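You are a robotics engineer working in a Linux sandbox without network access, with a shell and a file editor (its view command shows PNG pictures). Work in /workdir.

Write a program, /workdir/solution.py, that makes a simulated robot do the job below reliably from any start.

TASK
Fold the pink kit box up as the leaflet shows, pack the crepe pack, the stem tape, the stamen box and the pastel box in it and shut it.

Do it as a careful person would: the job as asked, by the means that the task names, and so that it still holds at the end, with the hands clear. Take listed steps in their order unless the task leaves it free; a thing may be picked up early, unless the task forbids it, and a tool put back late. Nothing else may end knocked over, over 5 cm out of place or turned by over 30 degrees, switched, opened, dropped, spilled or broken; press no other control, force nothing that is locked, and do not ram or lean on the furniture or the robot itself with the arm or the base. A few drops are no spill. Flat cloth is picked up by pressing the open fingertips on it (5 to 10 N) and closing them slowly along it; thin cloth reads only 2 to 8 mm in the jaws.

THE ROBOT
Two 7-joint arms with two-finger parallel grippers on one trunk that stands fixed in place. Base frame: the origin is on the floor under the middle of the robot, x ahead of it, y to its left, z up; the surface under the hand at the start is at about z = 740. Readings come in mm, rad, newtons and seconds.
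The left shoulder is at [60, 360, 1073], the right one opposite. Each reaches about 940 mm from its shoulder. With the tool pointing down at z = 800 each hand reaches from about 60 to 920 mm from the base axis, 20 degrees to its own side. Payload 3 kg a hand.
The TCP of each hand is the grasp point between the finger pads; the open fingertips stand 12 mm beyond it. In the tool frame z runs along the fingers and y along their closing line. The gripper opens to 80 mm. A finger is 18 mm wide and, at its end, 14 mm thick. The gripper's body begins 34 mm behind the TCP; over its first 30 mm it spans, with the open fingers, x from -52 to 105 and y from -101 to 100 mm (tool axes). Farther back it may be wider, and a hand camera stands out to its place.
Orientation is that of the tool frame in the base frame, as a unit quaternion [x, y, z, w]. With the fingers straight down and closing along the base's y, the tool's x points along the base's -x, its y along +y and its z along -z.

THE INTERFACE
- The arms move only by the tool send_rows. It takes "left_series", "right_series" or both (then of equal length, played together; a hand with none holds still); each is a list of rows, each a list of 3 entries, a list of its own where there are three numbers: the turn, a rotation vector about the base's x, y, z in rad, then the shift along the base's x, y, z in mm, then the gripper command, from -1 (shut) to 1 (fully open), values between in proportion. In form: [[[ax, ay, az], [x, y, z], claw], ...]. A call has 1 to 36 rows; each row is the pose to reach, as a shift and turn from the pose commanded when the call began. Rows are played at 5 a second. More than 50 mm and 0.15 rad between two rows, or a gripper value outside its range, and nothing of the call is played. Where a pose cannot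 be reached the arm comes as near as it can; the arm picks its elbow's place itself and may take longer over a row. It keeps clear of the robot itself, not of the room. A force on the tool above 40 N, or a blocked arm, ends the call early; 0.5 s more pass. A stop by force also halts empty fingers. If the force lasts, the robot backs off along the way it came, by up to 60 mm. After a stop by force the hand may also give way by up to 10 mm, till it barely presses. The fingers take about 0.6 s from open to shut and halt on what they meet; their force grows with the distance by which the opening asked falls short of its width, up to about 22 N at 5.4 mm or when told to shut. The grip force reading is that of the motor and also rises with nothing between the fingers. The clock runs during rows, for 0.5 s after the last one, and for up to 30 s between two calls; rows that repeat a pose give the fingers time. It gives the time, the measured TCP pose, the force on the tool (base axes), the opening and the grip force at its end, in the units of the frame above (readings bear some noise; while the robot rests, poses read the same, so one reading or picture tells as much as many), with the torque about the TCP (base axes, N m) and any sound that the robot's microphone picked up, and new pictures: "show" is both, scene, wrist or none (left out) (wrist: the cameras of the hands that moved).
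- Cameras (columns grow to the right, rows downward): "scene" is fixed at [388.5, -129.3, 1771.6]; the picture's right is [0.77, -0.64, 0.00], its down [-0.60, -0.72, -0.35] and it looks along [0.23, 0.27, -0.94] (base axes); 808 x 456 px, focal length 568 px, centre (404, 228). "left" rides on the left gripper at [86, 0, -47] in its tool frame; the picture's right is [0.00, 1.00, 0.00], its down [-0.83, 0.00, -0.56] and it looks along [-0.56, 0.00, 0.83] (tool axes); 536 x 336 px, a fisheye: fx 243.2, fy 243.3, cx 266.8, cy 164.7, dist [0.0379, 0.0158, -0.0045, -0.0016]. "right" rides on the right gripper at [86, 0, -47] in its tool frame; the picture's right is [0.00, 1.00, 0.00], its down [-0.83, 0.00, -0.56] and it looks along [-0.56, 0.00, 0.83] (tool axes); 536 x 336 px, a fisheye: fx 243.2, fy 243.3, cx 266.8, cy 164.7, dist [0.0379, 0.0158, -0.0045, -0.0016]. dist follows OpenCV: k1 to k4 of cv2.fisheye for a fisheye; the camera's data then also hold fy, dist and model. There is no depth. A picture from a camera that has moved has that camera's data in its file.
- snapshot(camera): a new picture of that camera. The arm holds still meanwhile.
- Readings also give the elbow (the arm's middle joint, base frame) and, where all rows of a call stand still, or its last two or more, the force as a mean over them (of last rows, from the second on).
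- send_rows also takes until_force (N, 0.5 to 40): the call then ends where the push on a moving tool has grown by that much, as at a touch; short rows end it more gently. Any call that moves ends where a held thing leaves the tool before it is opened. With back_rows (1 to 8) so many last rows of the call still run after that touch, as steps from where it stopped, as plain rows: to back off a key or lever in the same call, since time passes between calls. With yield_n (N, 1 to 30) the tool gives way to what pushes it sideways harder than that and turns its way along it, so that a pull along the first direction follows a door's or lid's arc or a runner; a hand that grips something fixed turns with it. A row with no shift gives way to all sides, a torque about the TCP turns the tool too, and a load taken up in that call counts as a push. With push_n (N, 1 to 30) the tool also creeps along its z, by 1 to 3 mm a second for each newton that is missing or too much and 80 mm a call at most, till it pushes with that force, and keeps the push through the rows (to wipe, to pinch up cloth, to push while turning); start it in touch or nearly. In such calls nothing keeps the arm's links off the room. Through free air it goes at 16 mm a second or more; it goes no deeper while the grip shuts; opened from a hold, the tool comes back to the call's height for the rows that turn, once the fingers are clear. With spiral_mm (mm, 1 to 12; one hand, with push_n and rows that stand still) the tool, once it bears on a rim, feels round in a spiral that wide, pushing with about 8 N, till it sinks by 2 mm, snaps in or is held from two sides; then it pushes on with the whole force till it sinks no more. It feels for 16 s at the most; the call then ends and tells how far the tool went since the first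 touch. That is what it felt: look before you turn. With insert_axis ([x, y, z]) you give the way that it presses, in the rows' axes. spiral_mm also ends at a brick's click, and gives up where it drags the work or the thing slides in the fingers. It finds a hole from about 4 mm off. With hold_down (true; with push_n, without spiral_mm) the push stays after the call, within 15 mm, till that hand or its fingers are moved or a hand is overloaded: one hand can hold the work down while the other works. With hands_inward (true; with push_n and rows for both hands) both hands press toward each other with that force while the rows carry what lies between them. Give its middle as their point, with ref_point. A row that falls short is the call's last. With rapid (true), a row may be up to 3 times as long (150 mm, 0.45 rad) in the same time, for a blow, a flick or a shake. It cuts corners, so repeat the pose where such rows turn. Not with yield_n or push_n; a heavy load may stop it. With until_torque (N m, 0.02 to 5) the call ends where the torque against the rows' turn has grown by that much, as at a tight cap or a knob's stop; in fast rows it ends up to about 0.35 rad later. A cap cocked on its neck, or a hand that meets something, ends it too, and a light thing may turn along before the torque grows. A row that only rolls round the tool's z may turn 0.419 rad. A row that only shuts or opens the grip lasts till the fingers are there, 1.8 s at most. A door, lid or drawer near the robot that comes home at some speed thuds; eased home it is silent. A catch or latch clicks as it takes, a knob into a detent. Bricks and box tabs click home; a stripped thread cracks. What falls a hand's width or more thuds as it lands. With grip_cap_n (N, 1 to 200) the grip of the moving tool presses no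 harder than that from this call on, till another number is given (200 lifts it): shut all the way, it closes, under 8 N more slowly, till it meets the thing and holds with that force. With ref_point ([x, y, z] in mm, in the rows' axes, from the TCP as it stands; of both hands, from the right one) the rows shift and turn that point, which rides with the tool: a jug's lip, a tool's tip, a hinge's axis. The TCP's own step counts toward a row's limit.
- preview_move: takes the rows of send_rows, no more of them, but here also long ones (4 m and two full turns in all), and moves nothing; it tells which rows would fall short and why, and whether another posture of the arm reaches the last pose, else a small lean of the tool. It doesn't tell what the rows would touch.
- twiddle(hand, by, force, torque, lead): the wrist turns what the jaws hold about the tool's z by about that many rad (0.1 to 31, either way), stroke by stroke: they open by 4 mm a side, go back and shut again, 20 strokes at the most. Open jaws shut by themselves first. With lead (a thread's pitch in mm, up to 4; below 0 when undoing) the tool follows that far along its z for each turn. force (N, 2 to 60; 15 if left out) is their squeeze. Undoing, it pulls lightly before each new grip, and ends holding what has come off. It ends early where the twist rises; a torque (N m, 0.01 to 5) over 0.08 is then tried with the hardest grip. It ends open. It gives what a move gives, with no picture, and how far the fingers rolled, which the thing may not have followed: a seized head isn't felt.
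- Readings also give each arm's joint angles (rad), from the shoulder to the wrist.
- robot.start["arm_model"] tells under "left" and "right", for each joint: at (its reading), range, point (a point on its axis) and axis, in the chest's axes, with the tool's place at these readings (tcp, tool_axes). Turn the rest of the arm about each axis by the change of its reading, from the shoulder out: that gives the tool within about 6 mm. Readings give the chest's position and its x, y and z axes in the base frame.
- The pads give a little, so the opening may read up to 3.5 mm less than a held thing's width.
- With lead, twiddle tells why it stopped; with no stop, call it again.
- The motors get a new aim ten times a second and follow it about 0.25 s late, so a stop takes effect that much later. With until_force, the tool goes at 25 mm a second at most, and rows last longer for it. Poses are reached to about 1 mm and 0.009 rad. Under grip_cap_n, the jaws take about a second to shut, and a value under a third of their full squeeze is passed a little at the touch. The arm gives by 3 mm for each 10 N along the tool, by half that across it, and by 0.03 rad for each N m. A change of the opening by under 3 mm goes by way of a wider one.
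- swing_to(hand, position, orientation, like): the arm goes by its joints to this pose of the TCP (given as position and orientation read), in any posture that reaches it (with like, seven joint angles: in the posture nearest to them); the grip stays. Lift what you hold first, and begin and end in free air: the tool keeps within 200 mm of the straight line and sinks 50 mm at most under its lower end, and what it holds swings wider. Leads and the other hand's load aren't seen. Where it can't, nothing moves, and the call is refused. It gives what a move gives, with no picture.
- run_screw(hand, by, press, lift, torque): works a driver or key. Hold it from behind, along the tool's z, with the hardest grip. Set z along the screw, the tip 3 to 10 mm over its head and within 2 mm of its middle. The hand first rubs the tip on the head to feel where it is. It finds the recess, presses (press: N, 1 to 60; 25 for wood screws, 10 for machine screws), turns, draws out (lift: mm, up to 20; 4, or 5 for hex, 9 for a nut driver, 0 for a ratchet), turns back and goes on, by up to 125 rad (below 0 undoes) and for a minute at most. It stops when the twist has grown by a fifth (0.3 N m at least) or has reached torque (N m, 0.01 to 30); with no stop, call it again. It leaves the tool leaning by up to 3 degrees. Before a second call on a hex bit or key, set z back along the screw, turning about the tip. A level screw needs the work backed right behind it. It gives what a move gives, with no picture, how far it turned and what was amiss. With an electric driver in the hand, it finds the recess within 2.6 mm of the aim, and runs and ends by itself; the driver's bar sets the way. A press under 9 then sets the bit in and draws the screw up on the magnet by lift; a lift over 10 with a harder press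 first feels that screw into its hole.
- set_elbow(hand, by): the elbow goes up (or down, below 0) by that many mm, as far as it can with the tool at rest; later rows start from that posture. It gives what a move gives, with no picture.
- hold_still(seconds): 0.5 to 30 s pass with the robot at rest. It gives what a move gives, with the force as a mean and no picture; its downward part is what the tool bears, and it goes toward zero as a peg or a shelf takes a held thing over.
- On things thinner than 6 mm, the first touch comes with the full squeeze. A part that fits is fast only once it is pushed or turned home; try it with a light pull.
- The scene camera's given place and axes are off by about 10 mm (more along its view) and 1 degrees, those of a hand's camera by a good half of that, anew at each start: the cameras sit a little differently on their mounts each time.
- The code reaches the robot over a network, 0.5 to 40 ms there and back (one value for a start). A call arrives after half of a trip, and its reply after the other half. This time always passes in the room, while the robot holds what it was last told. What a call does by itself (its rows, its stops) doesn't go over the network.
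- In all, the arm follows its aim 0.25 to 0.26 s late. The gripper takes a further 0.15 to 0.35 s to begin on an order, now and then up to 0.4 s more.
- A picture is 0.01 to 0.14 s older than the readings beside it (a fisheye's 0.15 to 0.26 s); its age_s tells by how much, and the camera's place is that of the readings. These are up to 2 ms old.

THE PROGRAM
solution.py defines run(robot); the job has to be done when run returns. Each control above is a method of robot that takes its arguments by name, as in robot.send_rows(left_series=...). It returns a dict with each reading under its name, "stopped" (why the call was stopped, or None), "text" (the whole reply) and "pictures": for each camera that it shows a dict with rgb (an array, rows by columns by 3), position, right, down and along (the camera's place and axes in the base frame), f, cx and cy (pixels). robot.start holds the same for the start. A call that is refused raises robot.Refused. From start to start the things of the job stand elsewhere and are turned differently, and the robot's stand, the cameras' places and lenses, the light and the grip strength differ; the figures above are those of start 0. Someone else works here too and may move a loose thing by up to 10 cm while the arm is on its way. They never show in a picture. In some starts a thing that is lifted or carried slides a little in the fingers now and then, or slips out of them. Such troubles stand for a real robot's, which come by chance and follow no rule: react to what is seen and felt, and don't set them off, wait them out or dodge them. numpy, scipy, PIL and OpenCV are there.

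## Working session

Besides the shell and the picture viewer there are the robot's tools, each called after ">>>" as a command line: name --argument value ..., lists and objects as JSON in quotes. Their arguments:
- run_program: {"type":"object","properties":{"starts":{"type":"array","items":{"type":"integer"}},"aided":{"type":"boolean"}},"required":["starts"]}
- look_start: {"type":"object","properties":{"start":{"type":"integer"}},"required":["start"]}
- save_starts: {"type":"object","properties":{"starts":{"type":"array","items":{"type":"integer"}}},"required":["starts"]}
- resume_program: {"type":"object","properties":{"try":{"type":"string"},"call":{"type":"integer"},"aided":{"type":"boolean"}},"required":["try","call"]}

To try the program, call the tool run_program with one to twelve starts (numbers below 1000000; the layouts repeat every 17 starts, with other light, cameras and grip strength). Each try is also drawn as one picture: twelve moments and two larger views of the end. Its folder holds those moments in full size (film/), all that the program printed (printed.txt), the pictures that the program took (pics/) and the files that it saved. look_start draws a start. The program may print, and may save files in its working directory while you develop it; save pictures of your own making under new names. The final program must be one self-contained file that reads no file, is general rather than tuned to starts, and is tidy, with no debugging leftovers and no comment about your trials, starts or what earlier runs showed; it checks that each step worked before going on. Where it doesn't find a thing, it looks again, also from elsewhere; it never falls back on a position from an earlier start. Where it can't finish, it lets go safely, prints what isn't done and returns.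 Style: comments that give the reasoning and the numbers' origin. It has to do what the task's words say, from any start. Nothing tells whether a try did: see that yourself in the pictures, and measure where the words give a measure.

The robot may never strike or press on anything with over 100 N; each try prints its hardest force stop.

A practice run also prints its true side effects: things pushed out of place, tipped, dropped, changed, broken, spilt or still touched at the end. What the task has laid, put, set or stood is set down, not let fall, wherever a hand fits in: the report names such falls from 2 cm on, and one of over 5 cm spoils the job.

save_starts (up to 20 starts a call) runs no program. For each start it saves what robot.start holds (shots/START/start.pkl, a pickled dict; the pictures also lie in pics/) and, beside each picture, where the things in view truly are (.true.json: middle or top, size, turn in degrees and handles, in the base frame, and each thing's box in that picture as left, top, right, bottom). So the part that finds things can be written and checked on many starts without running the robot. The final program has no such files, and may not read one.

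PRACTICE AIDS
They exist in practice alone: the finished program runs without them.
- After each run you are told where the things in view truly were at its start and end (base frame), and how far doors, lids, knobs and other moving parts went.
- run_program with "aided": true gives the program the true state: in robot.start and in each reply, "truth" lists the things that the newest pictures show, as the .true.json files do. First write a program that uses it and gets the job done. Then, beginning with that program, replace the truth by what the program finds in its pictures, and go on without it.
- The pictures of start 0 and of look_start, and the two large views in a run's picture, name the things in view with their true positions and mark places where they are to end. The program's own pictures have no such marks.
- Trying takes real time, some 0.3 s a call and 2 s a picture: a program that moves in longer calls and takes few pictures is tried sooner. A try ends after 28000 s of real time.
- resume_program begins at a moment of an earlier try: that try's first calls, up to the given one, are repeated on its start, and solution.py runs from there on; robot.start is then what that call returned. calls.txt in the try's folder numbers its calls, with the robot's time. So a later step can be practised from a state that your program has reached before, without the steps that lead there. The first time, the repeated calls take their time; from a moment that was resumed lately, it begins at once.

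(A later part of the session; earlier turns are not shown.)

```bash
cd /workdir; ls; cat m_motion.py
```

```text
__pycache__
camlib.py
dev.py
e.py
e1.py
e2.py
e3.py
k1.py
kin.py
last.sh
m_job.py
m_motion.py
mk.sh
mont.py
ops.py
pics
runs
shots
solution.py
start0
v
xlib.py
import re

import cv2
import numpy as np
from scipy.optimize import least_squares
from scipy.spatial.transform import Rotation

LEFT, RIGHT = HANDS = ("left", "right")
SHOULDER = {LEFT: np.array([60.0, 360.0]), RIGHT: np.array([60.0, -360.0])}
TABLE = 740.0
TIP = (0, 0, 12)        # tool axes: the middle between the fingertips
FLANK = (-8.5, 0, 12)   # the fingertips' edge on the side away from the camera


class Trouble(Exception):
    """A step did not work."""


def vec(*values):
    return np.array(values, float)


def sin(degrees):
    return np.sin(np.radians(degrees))


def cos(degrees):
    return np.cos(np.radians(degrees))


def bearing(v):
    return np.degrees(np.arctan2(v[1], v[0]))


def wrap(degrees, period=360):
    return (degrees + period / 2) % period - period / 2


def rx(a):
    return np.array([[1, 0, 0], [0, cos(a), -sin(a)], [0, sin(a), cos(a)]])


def ry(a):
    return np.array([[cos(a), 0, sin(a)], [0, 1, 0], [-sin(a), 0, cos(a)]])


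def rz(a):
    return np.array([[cos(a), -sin(a), 0], [sin(a), cos(a), 0], [0, 0, 1]])


def rotvec(matrix):
    return Rotation.from_matrix(matrix).as_rotvec()


def turn(vector):
    return Rotation.from_rotvec(vector).as_matrix()


def down(camera, lean=0, roll=0):
    """Fingers down and the camera toward the bearing `camera`; the hand leans toward
    its camera by `lean`, and `roll` lifts the finger to the left of that bearing."""
    return rz(camera) @ ry(lean) @ rx(roll) @ np.diag([1.0, -1.0, -1.0])


class Pose:
    """Place and axes of a TCP in the base frame, and the opening of its fingers."""

    def __init__(self, place, axes, gap):
        self.place, self.axes, self.gap = np.array(place, float), axes, gap

    def shifted(self, by):
        return Pose(self.place + by, self.axes, self.gap)

    def opened(self, gap):
        return Pose(self.place, self.axes, gap)

    def raised(self, height):
        """The same with the fingertips at least so high over the table."""
        return self.shifted(vec(0, 0, max(0, TABLE + TIP[2] + height - self.place[2])))


class Frame:
    """Axes that lie on the table: those of the box or of an item."""

    def __init__(self, x, y, yaw):
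        self.origin, self.yaw, self.axes = vec(x, y, TABLE), yaw, rz(yaw)

    def world(self, points):
        return np.asarray(points, float) @ self.axes.T + self.origin

    def local(self, points):
        return (np.asarray(points, float) - self.origin) @ self.axes

    def pose(self, point, axes, gap, ref=TIP):
        """The pose that puts the tool's point `ref` on `point` of this frame."""
        axes = self.axes @ axes
        return Pose(self.world(point) - axes @ vec(*ref), axes, gap)


ROOM = Frame(0, 0, 0)


class Arms:
    """Turns absolute poses into rows, and keeps track of the commanded poses."""

    def __init__(self, robot):
        self.robot, self.now = robot, robot.start
        self.aim = {hand: self.measured(hand) for hand in HANDS}

    def measured(self, hand):
        axes = Rotation.from_quat(self.now[hand + "_orientation"]).as_matrix()
        return Pose(self.now[hand + "_position"], axes, self.now[hand + "_opening"])

    def point(self, hand, ref=TIP):
        pose = self.measured(hand)
        return pose.place + pose.axes @ vec(*ref)

    def force(self, hand):
        return vec(*self.now.get(hand + "_mean force", self.now[hand + "_contact_force"]))

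    def wait(self, seconds):
        self.now = self.robot.hold_still(seconds=seconds)

    def rows(self, paths, step):
        """Cuts paths with equally many poses into rows of at most `step` mm or step/100 rad."""
        rows = {hand: [self.aim[hand]] for hand in paths}
        for goals in zip(*paths.values()):
            legs = [(rows[hand][-1], goal, rotvec(goal.axes @ rows[hand][-1].axes.T))
                    for hand, goal in zip(paths, goals)]
            count = 1 + int(max(max(np.linalg.norm(b.place - a.place) / step,
                                    np.linalg.norm(spin) / min(0.14, step / 100))
                                for a, b, spin in legs))
            for hand, (a, b, spin) in zip(paths, legs):
                rows[hand] += [Pose(a.place + (b.place - a.place) * t, turn(spin * t) @ a.axes, b.gap)
                               for t in np.arange(1, count + 1) / count]
        return {hand: poses[1:] for hand, poses in rows.items()}

    def series(self, rows):
        return {hand + "_series": [[rotvec(pose.axes @ self.aim[hand].axes.T).tolist(),
                                    (pose.place - self.aim[hand].place).tolist(),
                                    float(np.clip(pose.gap / 40 - 1, -1, 1))] for pose in poses]
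                for hand, poses in rows.items()}

    def together(self, paths, step=30, rest=0, **options):
        """Plays a path for one hand or for each. True where an until_force touch ended it."""
        rows = self.rows({h: p if isinstance(p, list) else [p] for h, p in paths.items()}, step)
        rows = {hand: poses + poses[-1:] * rest for hand, poses in rows.items()}
        while any(rows.values()):
            part = {hand: poses[:36] for hand, poses in rows.items()}
            self.now = self.robot.send_rows(**self.series(part), **options)
            self.aim.update({hand: poses[-1] for hand, poses in part.items()})
            stopped, short = self.now["stopped"] or "", "out of reach" in self.now["text"]
            overload = "passed its limit" in stopped or "blocked" in stopped
            played = 36
            if stopped or short:
                # The measured pose is now the commanded one; after an overload, for both hands.
                for hand in HANDS if overload else part:
                    self.aim[hand] = self.measured(hand).opened(self.aim[hand].gap)
                if overload or short:
                    raise Trouble(stopped or "a pose is out of the arm's reach")
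                if "left the tool" not in stopped:
                    return True
                # Card that yields between the fingers also gives this stop, so the path goes
                # on; whoever carries an item checks the opening afterwards.
                row = re.search(r"row (\d+)", stopped)
                played = int(row.group(1)) if row else 36
            rows = {hand: poses[played:] for hand, poses in rows.items()}
        return False

    def move(self, hand, path, step=30, rest=0, **options):
        return self.together({hand: path}, step, rest, **options)

    def rise(self, *hands, height=80):
        self.together({hand: self.aim[hand].raised(height) for hand in hands}, step=20)

    def route(self, hand, goal, height):
        """Up, across and down, with the wrist turning the way that its last joint allows."""
        start, end = self.aim[hand].raised(height), goal.raised(height)
        # Joint 7 follows the hand's turn less the arm's; its range is centred on -45 degrees.
        mirror = 1 if hand == LEFT else -1
        swing = bearing(end.place[:2] - SHOULDER[hand]) - bearing(start.place[:2] - SHOULDER[hand])
        to_centre = swing + mirror * (-45 - np.degrees(self.now[hand + "_joint angles"][6]))
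        spin = to_centre + wrap(bearing(end.axes[:, 0]) - bearing(start.axes[:, 0]) - to_centre)
        tip = rotvec(rz(-spin) @ end.axes @ start.axes.T)
        across = [Pose(start.place + (end.place - start.place) * t,
                       rz(spin * t) @ turn(tip * t) @ start.axes, goal.gap) for t in (1 / 3, 2 / 3, 1)]
        return [start] + across + [goal]

    def travel(self, goals, height=80, step=35):
        self.together({hand: self.route(hand, goal, height) for hand, goal in goals.items()}, step, rest=1)
```

```bash
cd /workdir; cat m_job.py; cat dev.py; cat e.py; cat mk.sh last.sh
```

```text
SIDE_OF = {LEFT: 1, RIGHT: -1}
OTHER = {LEFT: RIGHT, RIGHT: LEFT}


class Flap:
    def __init__(self, crease, out, width, gap=50, camera_in=False, roll=0, folded=False):
        self.folded = folded
        self.crease, self.out, self.width, self.gap, self.camera_in, self.roll = crease, out, width, gap, camera_in, roll


INNER = Flap((0, -136), -90, 52, 36, True, 7)
FRONT = Flap((0, -81.5), -90, 52.5, 50, True, folded=True)
WINGS = {LEFT: Flap((87, 225), 0, 43, 36), RIGHT: Flap((-87, 225), 180, 43, 36)}
TUCK = Flap((0, 286), 90, 43)
LID = Flap((0, 81.5), 90, 206, folded=True)
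STOP = Flap((0, -81.5), -90, 0)


class Job:
    def __init__(self, robot):
        self.arms = Arms(robot)
        self.box = None

    def note(self, *a):
        pass

    def at(self, point, axes, gap, ref=TIP):
        return self.box.pose(point, axes, gap, ref)

    def felt(self, hand):
        return self.arms.force(hand) @ self.box.axes

    # ---- the blank's place

    def stroke(self, shift, spin):
        """Both hands press on the flat blank and slide and turn it about the middle of its floor."""
        def pads(t, height):
            middle = self.box.world((0, 15, 0))[:2] + shift * t
            frame = Frame(*middle, 5 + spin * (t - 0.5))
            return {hand: frame.pose((0, 118 * side, height), down(100 * side, 15), 40)
                    for hand, side in SIDE_OF.items()}
        arms = self.arms
        arms.travel(pads(0, 12), height=40)
        arms.together(pads(0, 1.5), step=2, rest=1)
        try:
            arms.together({hand: [pads(t, 1.5)[hand] for t in np.linspace(0.2, 1, 5)] for hand in HANDS}, step=8, rest=1)
        except Trouble:
            pass
        self.note("stroke", shift, spin)
        arms.rise(*HANDS, height=120)

    def slide_blank(self, x, y, yaw, slack):
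        for _ in range(16):
            self.look()
            spin = 0 if yaw is None else wrap(yaw - self.box.yaw)
            shift = vec(x, y) - self.box.world((0, 69, 0))[:2]
            if abs(spin) < 4 and np.linalg.norm(shift) < slack:
                return
            spin = np.clip(spin / 0.75, -40, 40)
            shift = shift / 0.75 + self.box.axes[:2, 0] * 54 * np.radians(spin)
            self.stroke(shift * min(1, 110 / np.linalg.norm(shift)), spin)
        raise Trouble("the blank does not slide to its place")

    # ---- creases

    def hold(self, hand, pose):
        arms = self.arms
        arms.travel({hand: pose.shifted((0, 0, 10))})
        arms.move(hand, pose.shifted((0, 0, -5)), step=2, rest=3)
        wrong = arms.force(hand) - vec(0, 0, 22)
        arms.move(hand, arms.aim[hand].shifted(np.clip(wrong / vec(4, 4, 2.7), -6, 6)), step=2, rest=3)
        self.note("hold")

    def flank(self, flap, reach, height, lean=0, swivel=0, roll=0, finger=0):
        """The pose with the flanks of both fingertips toward a flap."""
        frame = Frame(*self.box.world((*flap.crease, 0))[:2], self.box.yaw + flap.out)
        aside = finger * (flap.gap / 2 + 12)
        pose = frame.pose((reach, aside, height), down(swivel, lean, roll), flap.gap, (-8.5, -aside, 12))
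        return Pose(pose.place, pose.axes @ rz(180 * flap.camera_in), pose.gap)

    def push_on(self, hand, flap):
        return self.felt(hand) @ rz(flap.out)

    def get_under(self, hand, flap):
        """Lifts a flap that lies flat by its cut edge."""
        arms, width = self.arms, flap.width
        roll = np.degrees(6.5 / (flap.gap + 24))
        arms.travel({hand: self.flank(flap, width + 5, 9, swivel=4, finger=1)})
        low = 3.0 if flap.folded else -1.5
        arms.move(hand, self.flank(flap, width + 5, low, swivel=4, finger=1), step=1.5, rest=3)
        self.note("down")
        if not flap.folded:
            low += np.clip((arms.force(hand)[2] - 3) / 2.3, -1.5, 3)
        reach = width - 3.5
        for _ in range(4):
            arms.move(hand, self.flank(flap, reach, low, swivel=4, finger=1), step=0.7, rest=3)
            force = self.push_on(hand, flap)
            push = force[0] - 0.4 * force[2]
            self.note("push")
            if push > 6:
                break
            reach -= (9.5 - push) / 3
        low = 3.0 if flap.folded else 1.0
        arms.move(hand, self.flank(flap, reach - 0.5, low + 6.5, swivel=4, roll=roll, finger=1), step=1.5, rest=1)
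        self.note("up")
        arms.move(hand, self.flank(flap, reach - 0.5, low, swivel=-4, roll=roll, finger=-1), step=3)
        return reach

    def pry(self, hand, flap, angle=50):
        arms, width = self.arms, flap.width
        reach = self.get_under(hand, flap)
        arms.move(hand, [self.flank(flap, (reach + 2) * cos(a), width * sin(a) - 7, swivel=-4 * (a < 25), finger=-1)
                     for a in np.linspace(15, angle, 6)], step=3, rest=3)
        self.note("top")
        push = self.push_on(hand, flap)[0]
        arms.move(hand, self.flank(flap, width + 8, width * sin(angle) - 4), step=8)
        return push > 1.2

    def overfold(self, hand, flap, angle, dwell, lean):
        """Bends a raised flap far past the upright and keeps it there, so that it springs back to it."""
        arms, width, radius = self.arms, flap.width, flap.width - 10
        way = [(width + 6, 7, 0), (width - 3, 7, 0)]
        way += [(width * cos(a) + 1.5, width * sin(a) - 10, lean * (a - 30) / 60) for a in (40, 60)]
        way += [(radius * cos(a) + 1.5 * sin(a), 1.5 + radius * sin(a) - 1.5 * cos(a) + flap.roll * a / 180, lean * min(1, (a - 30) / 60))
                for a in np.linspace(75, angle, 8)]
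        path = [self.flank(flap, *point) for point in way]
        arms.travel({hand: path[0]})
        arms.move(hand, path, step=6, rest=3)
        self.note("over")
        arms.wait(dwell)
        arms.move(hand, path[:4:-1] + [self.flank(flap, width + 6, radius + 5, lean)], step=8, rest=2)
        self.note("free")

    def pinch(self, poses):
        """Comes down over standing panels with open fingers and shuts them on the card."""
        arms = self.arms
        arms.travel({hand: pose.raised(70) for hand, pose in poses.items()})
        arms.together(poses, step=10)
        arms.together({hand: pose.opened(0) for hand, pose in poses.items()}, rest=3)
        self.note("pinch")

    def let_go(self, gaps):
        arms = self.arms
        arms.together({hand: arms.aim[hand].opened(gap) for hand, gap in gaps.items()}, rest=1)
        arms.rise(*gaps)

    def fold_ear(self, hand, end, angle=147):
        arms, side = self.arms, SIDE_OF[hand]

        def grip(a, gap=0):
            along, wall = vec(-side * sin(a), end * cos(a), 0), ry(4 * side)
            return self.at(vec(side * 91.5, end * 78.2, 0) + wall @ (41 * along + vec(0, 0, 35)),
                           wall @ down(bearing(-along), 8), gap)
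        self.pinch({hand: grip(-6, 44), OTHER[hand]: self.at((-side * 91.5, -end * 55, 33), down(end * 90, -10), 40)})
        arms.move(hand, [grip(a) for a in np.linspace(0, angle, 11)], step=14, rest=3)
        self.note("ear")
        arms.wait(8)
        arms.move(hand, [grip(a) for a in np.linspace(angle, 90, 5)], step=14, rest=3)
        self.note("back", 100*vec(*arms.now[hand + "_wrist_torque"]))
        self.let_go({LEFT: 40, RIGHT: 40})
        self.note("ear free")

    def roll_front(self):
        arms = self.arms

        def straddle(inward, height, roll, gap):
            return self.at((0, -81.5 + inward, height), rx(roll) @ down(0, -8), gap, (0, gap / 2, 12))
        arms.travel({LEFT: straddle(-55, 26, 20, 80)}, height=100)
        arms.move(LEFT, [straddle(-30, 28, 20, 80), straddle(-15, 36, 25, 80), straddle(-1, 40, 32, 80)], step=5, rest=3)
        self.note("upright")
        arms.wait(10)
        arms.move(LEFT, straddle(-1, 40, 32, 60), rest=2)
        arms.move(LEFT, straddle(-1, 40, 32, 50), rest=2)
        arms.move(LEFT, straddle(-1, 40, 32, 42), rest=3)
        self.note("narrow")
        arms.move(LEFT, [straddle(-1, z, r, 42) for z, r in ((38, 18), (36, 9), (33, 0), (25, 0))], step=4, rest=1)
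        self.note("press")
        for gap, z in ((36, 19), (30, 14), (26, 12)):
            arms.move(LEFT, straddle(-1, z, 0, gap), step=2, rest=3)
            self.note("close")
        arms.move(LEFT, straddle(-1, 12, 0, 24).opened(0), step=2, rest=3)
        self.note("close")
        for z, roll in ((13, 0), (15, 0), (15,-6),(13,6),(15,-6),(13,6),(15,-6),(13,6),(15,0)):
            gap = arms.now["left_opening"]
            arms.move(LEFT, straddle(-1, z, roll, gap).opened(0), step=4, rest=3)
            self.note("rock", z, roll, arms.now["left_finger_force"])

    def carry_box(self, *stops):
        """The left hand takes the right wall and slides the box over the table."""
        arms = self.arms
        grips = [frame.pose((91.5, 10, 28), down(90), 40) for frame in (self.box, *stops)]
        self.pinch({LEFT: grips[0]})
        arms.move(LEFT, [grip.opened(0).shifted((0, 0, 1)) for grip in grips[1:]], step=8, rest=2)
        self.note("carried")
        self.let_go({LEFT: 40})
        self.box = stops[-1]

    def on_lid(self, angle, radius, lean=27):
        if angle <= 90:
            return self.flank(LID, (radius + 51) * cos(angle) + 1.5 * sin(angle), 1.5 + (radius + 51) * sin(angle) - 1.5 * cos(angle), lean)
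        return self.flank(LID, radius * cos(angle) + 1.5 * sin(angle), 52.5 + radius * sin(angle) - 1.5 * cos(angle), lean)

    def shut_lid(self):
        arms = self.arms
        self.hold(RIGHT, self.at((0, -79, 54), down(-90, 40), 80, (8.5, 0, 12)))

        def swing(a, gap=0):
            return self.at(vec(0, 81.5, 1.5) + rx(a) @ vec(86, 150 + 2 * (a > 0), 27), rx(a) @ down(90, 22), gap)
        self.pinch({LEFT: swing(0, 40)})
        for a in (20, 45, 70):
            arms.move(LEFT, [swing(a - 12), swing(a)], step=8, rest=3)
            self.note("swing", a)
        arms.wait(10)
        arms.move(LEFT, [swing(55), swing(40)], step=8, rest=3)
        arms.move(LEFT, swing(40, 40), rest=1)
        arms.move(LEFT, swing(40, 40).shifted(-35 * swing(40).axes[:, 2]))
        self.note("rest")
        arms.travel({LEFT: self.flank(LID, 195, 85, 27)}, height=205)
        for a in (40, 55, 65):
            arms.move(LEFT, self.flank(LID, 204 * cos(a) - 20 * sin(27), 204 * sin(a) - 20 * cos(27), 27), step=7, rest=3)
            self.note("lift", a)
        for a, r in ((78, 125), (90, 120), (105, 112), (120, 104), (135, 97), (150, 90)):
            arms.move(LEFT, self.on_lid(a, r), step=8, rest=3)
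            self.note("push", a)
        arms.move(RIGHT, [self.flank(STOP, -8, 74, 40), self.flank(STOP, 10, 74, 40)], step=4, rest=2)
        arms.move(LEFT, self.on_lid(160, 88), step=4, rest=3)
        self.note("ready")
        self.snap("right")
        arms.move(RIGHT, self.flank(STOP, -14, 74, 40), step=4, rest=3)
        self.note("tuck")
        arms.move(LEFT, self.on_lid(168, 90), step=2, rest=3)
        self.note("in")
        self.snap("right")
        arms.move(RIGHT, self.flank(STOP, 50, 80, 40), step=8)
        for a, r in ((176, 90), (180, 90), (183, 90)):
            arms.move(LEFT, self.on_lid(a, r), step=4, rest=3)
            self.note("push", a)
        for a, r in ((178, 90), (170, 90), (150, 90), (120, 90)):
            arms.move(LEFT, self.on_lid(a, r), step=4, rest=3)
            self.note("ease", a)

LOG=open('log.txt','w')
def log(*a):
    print(*[str(np.round(x,1).tolist()).replace(' ','') if isinstance(x,(np.ndarray,float)) else x for x in a],file=LOG,flush=True)
class Dev(Job):
    quiet=()
    def __init__(s,robot):
        super().__init__(robot); s.TT={}; s.last=HANDS
        tg=s.arms.together
        def t(paths,*a,**k):
            s.last=list(paths)
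            try: return tg(paths,*a,**k)
            except Trouble:
                s.note('TROUBLE'); log([l.replace('(the readings are from after the stop); the commanded pose is now the measured one','')[:250] for l in s.arms.now['text'].split('\n') if not l.startswith(('left_','right_','time','chest','left joints','right joints','truth','stops so'))],*[np.array(s.arms.now[h+'_joint angles']) for h in HANDS]); raise
        s.arms.together=t
        s.truth(); s.box=s.true_box()
    def truth(s,r=None):
        s.TT.update({t['name'].replace('pink kit box ',''):t for t in (r or s.arms.now).get('truth',[])}); return s.TT
    def true_box(s):
        b=s.TT['pink kit box']; return Frame(*b['centre'][:2],b['yaw'])
    def snap(s,*cams):
        for c in cams: s.arms.now={**s.arms.now,**s.arms.robot.snapshot(camera=c)}; s.truth()
    def look(s,*a,**k):
        s.truth(); s.box=s.true_box()
    def state(s):
        T=s.truth(); b=T['pink kit box']
        return ' '.join(str(int(v)) for v in [*b['centre'],b['yaw'],b.get('tilt',0)])+'|'+' '.join(''.join(w[0] for w in n.split())+'=%.0f'%t['now'] for n,t in sorted(T.items()) if abs(t.get('now',0))>.9)
    def note(s,*a):
        if a[0] in s.quiet: return
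        st=s.state(); h,p=st.split('|'); old=getattr(s,'old',[]); s.old=p.split()
        log(*a,*[x for h_ in s.last for x in (h_[0].upper(),s.box.local(s.arms.point(h_)),'F',s.felt(h_),'g%.0f'%s.arms.now[h_+'_opening'])],h,'|',*[w for w in p.split() if w not in old],*[w.split('=')[0]+'=0' for w in old if w.split('=')[0]+'=' not in p],*[l[:150] for l in s.arms.now['text'].split('\n') if not l.startswith(('left','right','time','chest','truth','stop'))])
def guarded(f):
    def run(robot):
        import traceback
        try: f(robot)
        except Exception: log(traceback.format_exc()[-420:])
    return run
@guarded
def run(robot):
    j=Dev(robot); a=j.arms; j.quiet=('down',)
    j.shut_lid(); j.snap('left','right','scene')
cd /workdir; cat m_motion.py $(ls m_vision.py 2>/dev/null) m_job.py dev.py ${1:-e.py} > solution.py; python -m py_compile solution.py
D=$(ls -d /workdir/runs/*|tail -1); echo $D; cat $D/log.txt
```

```bash
cd /workdir; cat camlib.py; cat mont.py; cat kin.py; ls runs shots shots/0 shots/0/pics
```

```text
import json, numpy as np, cv2
from PIL import Image
def load(p):
    c=json.load(open(p.replace('.png','.json'))); c['rgb']=np.array(Image.open(p).convert('RGB')); return c
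def project(c,P):
    P=np.asarray(P,float); d=P-np.array(c['position'])
    x,y,z=d@np.array(c['right']),d@np.array(c['down']),d@np.array(c['along'])
    if c.get('model')=='fisheye':
        r=np.hypot(x,y)+1e-9; t=np.arctan2(r,z); k=c['dist']
        td=t*(1+k[0]*t**2+k[1]*t**4+k[2]*t**6+k[3]*t**8)
        return np.stack([c['cx']+c['f']*td*x/r,c['cy']+c['fy']*td*y/r],-1)
    return np.stack([c['cx']+c['f']*x/z,c['cy']+c['f']*y/z],-1)
def rect(c,cx,cy,yaw,xs,ys,z):
    X,Y=np.meshgrid(xs,ys); a=np.radians(yaw)
    P=np.stack([cx+X*np.cos(a)-Y*np.sin(a),cy+X*np.sin(a)+Y*np.cos(a),X*0+z],-1)
    uv=project(c,P).astype(np.float32)
    return cv2.remap(c['rgb'],uv[...,0],uv[...,1],cv2.INTER_CUBIC)
import sys
from PIL import Image
# usage: mont.py out cols scale rot files...
out,cols,sc,rot=sys.argv[1],int(sys.argv[2]),float(sys.argv[3]),int(sys.argv[4])
ims=[Image.open(f).convert('RGB').rotate(rot,expand=True) for f in sys.argv[5:]]
ims=[m.resize((int(m.width*sc),int(m.height*sc)),Image.LANCZOS) for m in ims]
w=max(m.width for m in ims);h=max(m.height for m in ims)
W=Image.new('RGB',(w*cols,h*((len(ims)+cols-1)//cols)))
for i,m in enumerate(ims): W.paste(m,(w*(i%cols),h*(i//cols)))
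W.save(out)
import pickle,numpy as np
from scipy.spatial.transform import Rotation as Rot
from scipy.optimize import least_squares
A=np.array
M=pickle.load(open('/workdir/shots/1/start.pkl','rb'))['arm_model']
def rod(a,t):
    K=A([[0,-a[2],a[1]],[a[2],0,-a[0]],[-a[1],a[0],0]]); return np.eye(3)+np.sin(t)*K+(1-np.cos(t))*K@K
def rx(d): return rod([1,0,0],np.radians(d))
def ry(d): return rod([0,1,0],np.radians(d))
def rz(d): return rod([0,0,1],np.radians(d))
def down(c): return rz(c)@np.diag([1.,-1,-1])
def fk(h,q):
    m=M[h]; R=np.eye(3); t=A([0,0,1073.]); P=[];X=[]
    for i in range(7):
        p=A(m['point'][i]); a=A(m['axis'][i]); P.append(R@p+t); X.append(R@a)
        r=rod(a/np.linalg.norm(a),q[i]-m['at'][i]); t=t+R@(p-r@p); R=R@r
    return R@A(m['tcp'])+t,R@A(m['tool_axes']).T,A(P),A(X)
def ik(h,p,R,j3=0):
    m=M[h]; lo,hi=A(m['range']).T
    sh=A(m['point'][0]); az=np.arctan2(p[1]-sh[1],p[0]-sh[0])
    sg=1 if h=='left' else -1; j7=(sg*(np.arctan2(R[1,0],R[0,0])-az)+.785)%(2*np.pi)-np.pi-.785
    q=A([-sg*az,.6,j3,2,0,.55,j7])
    for i in range(60):
        a,b,P,X=fk(h,q); e=np.r_[p-a,200*Rot.from_matrix(R@b.T).as_rotvec()]
        if np.linalg.norm(e)<.05: break
        J=np.r_[np.cross(X,a-P).T,200*X.T]; J[:,2]=0
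        d=np.linalg.solve(J.T@J+30*np.eye(7),J.T@e); q=np.clip(q+d*min(1,.2/abs(d).max()),lo+.03,hi-.03)
    return q,np.linalg.norm(e)
def caps(h,q):
    p,R,P,X=fk(h,q); x,y,z=R.T
    sg=1 if h=='left' else -1; f=-sg*X[4]; s=-sg*X[5]   # forearm direction, side of the forearm plate
    u=-X[2]
    return {'upper':(P[1]+u*100,P[1]+u*260,60),'elbow':(P[3]-60*X[3],P[3]+60*X[3],60),
      'fore':(P[4]-310*f,P[4]-210*f,58),'plate':(P[4]-200*f+70*s,P[4]-40*f+85*s,30),'wrist':(P[4]-5*s,P[4]+80*s,50),
      'j7':(p-z*255,p-z*120,46),'link6':(P[4],p-z*210,45),'hand':(p-z*62-75*y,p-z*62+75*y,29),'box':(p-z*90-30*x-15*y,p-z*90-30*x+15*y,35),'cam':(p-z*55+85*x,p-z*80+50*x,25),'fing':(p-45*y,p+45*y,12)}
def segd(a,b,c,d):
    t=np.linspace(0,1,15)[:,None]; P=a+(b-a)*t; v=d-c
    k=np.clip((P-c)@v/(v@v),0,1)[:,None]; return np.linalg.norm(P-c-k*v,axis=1).min()
def clear(ql,qr):
    L=caps('left',ql);Rr=caps('right',qr)
    return min((round(segd(*a[:2],*b[:2])-a[2]-b[2]),n,m) for n,a in L.items() for m,b in Rr.items())
def W(box,p,R,ref=(0,0,12)):
    B=rz(box[2]); R=B@R; return A([*box[:2],740.])+B@A(p,float)-R@A(ref,float),R
def pair(box,l,r):
    ql,el=ik('left',*W(box,*l)); qr,er=ik('right',*W(box,*r))
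    return round(el),round(er),clear(ql,qr)
runs:
002_start12
003_start12
004_start1
005_start1
006_start1
007_start1
008_start1
009_start10
010_start10
011_start10
012_start10
013_start10
014_start1
015_start2
016_start2
017_start2
018_start2
019_start2
020_start2
021_start2
022_start2
023_start2
024_start2
025_start2
026_start2
027_start2
028_start2
029_start2

shots:
0
1
10
11
12
13
14
15
16
2
3
4
5
6
7
8
9

shots/0:
pics
start.pkl

shots/0/pics:
000_left.json
000_left.png
000_left.true.json
000_right.json
000_right.png
000_right.true.json
000_scene.json
000_scene.png
000_scene.true.json
```

```bash
cd /workdir; sh last.sh; ls runs/029_start2 runs/029_start2/film runs/029_start2/pics; cat runs/028_start2/log.txt; cat shots/2/pics/000_scene.true.json | head -c 5000
```

```text
/workdir/runs/029_start2
hold R [0.5,-73.1,59.9] F [-1.3,-1.0,19.8] g79 471 169 741 10 0 | iw=90 lbe=86 llw=92 ls=89 lf=93 rbe=82 rlw=93 rs=90
pinch L [85.9,231.7,29.5] F [-0.4,0.1,0.3] g3 471 169 742 10 0 | iw=89 rlw=90
swing 20 L [85.2,216.2,79.2] F [0.3,0.3,-0.4] g3 471 169 745 10 3 | bw=9 iw=88 l=8
swing 45 L [84.9,171.1,128.6] F [2.1,2.8,0.3] g3 471 169 745 10 2 | bw=33 l=11 rbe=84 rlw=91 rs=89
swing 70 L [85.3,108.4,154.0] F [2.1,1.8,0.2] g3 471 169 744 10 2 | bw=63 lbe=88 l=8 rbe=88
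rest L [85.5,171.6,153.5] F [0.5,0.2,1.1] g40 471 169 742 10 0 | bw=25 iw=87 lbe=87 rbe=83 rlw=90 l=0
TROUBLE L [0.1,259.9,102.3] F [-0.7,-0.1,0.8] g50 473 164 742 10 0 | iw=86 ls=90 lf=96 rs=90
['stopped in row 7 (right hand): the force on the tool passed its limit at 40 N '] [-0.7,0.0,0.4,2.7,0.8,0.6,-2.4] [-0.3,1.0,0.9,2.1,-0.4,0.1,-1.1]
^^^^^^^^^^^^^^^^^^^^^^^^^^
  File "solution.py", line 444, in t
    try: return tg(paths,*a,**k)
                ~~^^^^^^^^^^^^^^
  File "solution.py", line 160, in together
    raise Trouble(stopped or "a pose is out of the arm's reach")
<run_path>.Trouble: stopped in row 7 (right hand): the force on the tool passed its limit at 40 N (the readings are from after the stop); the commanded pose is now the measured one

runs/029_start2:
calls.txt
film
film.png
log.txt
pics
printed.txt
solution.py

runs/029_start2/film:
00_633s.png
01_633s.png
02_633s.png
03_633s.png
04_633s.png
05_633s.png
06_669s.png
07_669s.png
08_669s.png
09_669s.png
10_676s.png
11_676s.png

runs/029_start2/pics:
290_scene.json
290_scene.png
hold R [0.1,-72.9,59.7] F [-1.3,-0.1,19.6] g79 471 169 742 10 0 | iw=89 lbe=86 llw=92 ls=89 lf=93 rbe=82 rlw=93 rs=90
push L [-1.1,297.5,3.4] F [-0.8,4.4,-0.0] g50 471 169 742 10 0 | iw=87 lf=94
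push L [-1.0,296.9,3.2] F [-0.5,7.7,-0.0] g50 471 169 742 10 0 | lf=95
up L [-1.5,295.3,5.6] F [0.1,8.7,-0.5] g50 471 167 741 10 0 | iw=85 ls=90 l=2
lift 60 L [-1.1,181.9,155.0] F [0.2,1.5,-0.3] g50 472 166 742 10 1 | bw=20 l=51 lf=93
slide L [-0.8,147.4,120.1] F [0.4,0.9,-0.0] g50 472 166 742 10 0 | bw=19 l=64
slide L [0.1,113.1,95.7] F [-0.8,2.5,2.4] g50 472 166 741 10 0 | bw=15 lbe=87 l=90 rbe=86
slide L [0.5,90.5,90.8] F [1.1,2.7,1.2] g49 472 165 741 10 0 | bw=19 lbe=140 llw=105 l=101 rbe=138 rlw=107
push 110 L [-0.9,71.8,100.8] F [0.1,2.1,0.3] g50 472 165 742 10 0 | bw=26 lbe=151 llw=106 l=102 rbe=148
push 130 L [-0.3,46.7,103.4] F [-0.1,1.3,0.3] g50 472 165 741 10 0 | bw=29 lbe=162 llw=104 l=108 rbe=160 rlw=106
push 150 L [-0.7,16.1,92.8] F [0.0,0.8,0.3] g50 472 165 741 10 0 | bw=27 lbe=169 llw=103 l=122 rbe=168 rlw=105
ready L [-0.3,6.4,81.9] F [-1.5,0.4,4.4] g50 476 164 741 11 0 | bw=28 iw=84 lbe=172 llw=104 l=126 rbe=172 rlw=104
tuck R [0.6,-74.6,69.5] F [-0.2,-0.0,-0.1] g49 476 164 741 11 0 | bw=29 fw=90 wt=95
in L [0.0,0.2,74.9] F [-1.3,-1.1,19.3] g50 476 164 741 11 0 | fw=89 llw=111 l=127 rlw=111
TROUBLE L [1.6,-0.6,73.7] F [1.6,-1.7,3.8] g49 477 163 741 11 0 | bw=34 iw=86 llw=113 ls=89 rlw=113 rs=89 wt=93
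['stopped in row 4 (left hand): the force on the tool passed its limit at 41 N '] [-0.9,0.6,1.0,2.7,-0.4,0.0,-0.9] [-0.5,1.0,1.0,2.3,-0.4,0.2,-1.1]
^^^^^^^^^^^^^^^^^^^^^^^^^^^
  File "solution.py", line 435, in t
    try: return tg(paths,*a,**k)
                ~~^^^^^^^^^^^^^^
  File "solution.py", line 160, in together
    raise Trouble(stopped or "a pose is out of the arm's reach")
<run_path>.Trouble: stopped in row 4 (left hand): the force on the tool passed its limit at 41 N (the readings are from after the stop); the commanded pose is now the measured one

{"time_s": 0.0, "things": [{"name": "pink kit box", "centre": [605.0, 191.0, 741.0], "size": [183.0, 163.0, 3.0], "yaw": 32.0, "tilt": 0, "foot_top_z": [740.0, 743.0], "box": [372, 238, 442, 284]}, {"name": "crepe pack", "centre": [509.0, -184.0, 748.0], "size": [110.0, 42.0, 17.0], "yaw": 84.0, "tilt": 0, "foot_top_z": [740.0, 757.0], "box": [482, 178, 512, 205]}, {"name": "pink kit box inside", "top": [605.0, 192.0, 743.0], "size": [156.0, 126.0], "yaw": 32.0}, {"name": "stem tape", "centre": [750.0, -182.0, 748.0], "size": [48.0, 48.0, 16.0], "yaw": 102.0, "tilt": 0, "foot_top_z": [740.0, 756.0]}, {"name": "stamen box", "centre": [574.0, -74.0, 748.0], "size": [55.0, 36.0, 17.0], "yaw": 16.0, "tilt": 0, "foot_top_z": [740.0, 757.0], "box": [451, 197, 469, 213]}, {"name": "pastel box", "centre": [734.0, -47.0, 748.0], "size": [70.0, 32.0, 16.0], "yaw": 77.0, "tilt": 0, "foot_top_z": [740.0, 756.0], "box": [399, 184, 412, 201]}, {"name": "pink kit box left back ear", "centre": [450.0, 218.0, 741.0], "handles": [[446.0, 242.0, 741.0]], "moves": "turns", "axis": [0.85, 0.53, 0.0], "pivot": [464.0, 194.0, 741.0], "now": 0.0, "shut_open": [90.0, 0.0], "box": [443, 281, 462, 300]}, {"name": "pink kit box left side",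 "centre": [506.0, 128.0, 741.0], "moves": "turns", "axis": [-0.53, 0.85, 0.0], "pivot": [528.0, 142.0, 741.0], "now": 0.0, "shut_open": [90.0, 0.0], "box": [438, 238, 461, 282]}, {"name": "pink kit box back wall", "centre": [548.0, 281.0, 741.0], "moves": "turns", "axis": [0.85, 0.53, 0.0], "pivot": [562.0, 260.0, 741.0], "now": -0.0, "shut_open": [90.0, 0.0], "box": [373, 282, 443, 300]}, {"name": "pink kit box left lid wing", "centre": [402.0, 313.0, 741.0], "handles": [[382.0, 315.0, 741.0]], "moves": "turns", "axis": [-0.53, 0.85, 0.0], "pivot": [420.0, 321.0, 741.0], "now": 0.0, "shut_open": [90.0, 0.0], "box": [442, 300, 463, 346]}, {"name": "pink kit box lid", "centre": [494.0, 368.0, 741.0], "moves": "turns", "axis": [0.85, 0.53, 0.0], "pivot": [535.0, 303.0, 741.0], "now": 0.0, "shut_open": [90.0, 0.0], "box": [373, 298, 446, 350]}, {"name": "pink kit box left front ear", "centre": [564.0, 37.0, 741.0], "handles": [[585.0, 24.0, 741.0]], "moves": "turns", "axis": [-0.85, -0.53, 0.0], "pivot": [548.0, 62.0, 741.0], "now": -0.0, "shut_open": [90.0, 0.0], "box": [438, 223, 456, 238]}, {"name": "pink kit box front wall", "centre": [663.0, 100.0, 741.0], "moves": "turns", "axis": [-0.85, -0.53, 0.0], "pivot": [649.0, 122.0, 741.0], "now": -0.0, "shut_open": [90.0, 0.0], "box": [373, 225, 439, 239]}, {"name": "pink kit box right back ear", "centre": [647.0, 344.0, 741.0], "handles": [[632.0, 360.0, 741.0]], "moves": "turns", "axis": [0.85, 0.53, 0.0], "pivot": [663.0, 320.0, 741.0], "now": 0.0, "shut_open": [90.0, 0.0], "box": [354, 283, 372, 301]}, {"name": "pink kit box right side", "centre": [704.0, 253.0, 741.0], "moves": "turns", "axis": [0.53, -0.85, 0.0], "pivot": [683.0, 240.0, 741.0], "now": 0.0, "shut_open": [90.0, 0.0], "box": [354, 240, 373, 283]}, {"name":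 "pink kit box wall top", "centre": [678.0, 76.0, 741.0], "moves": "turns", "axis": [-0.85, -0.53, 0.0], "pivot": [676.0, 79.0, 741.0], "now": -0.0, "shut_open": [90.0, 0.0], "box": [375, 223, 436, 226]}]}
```

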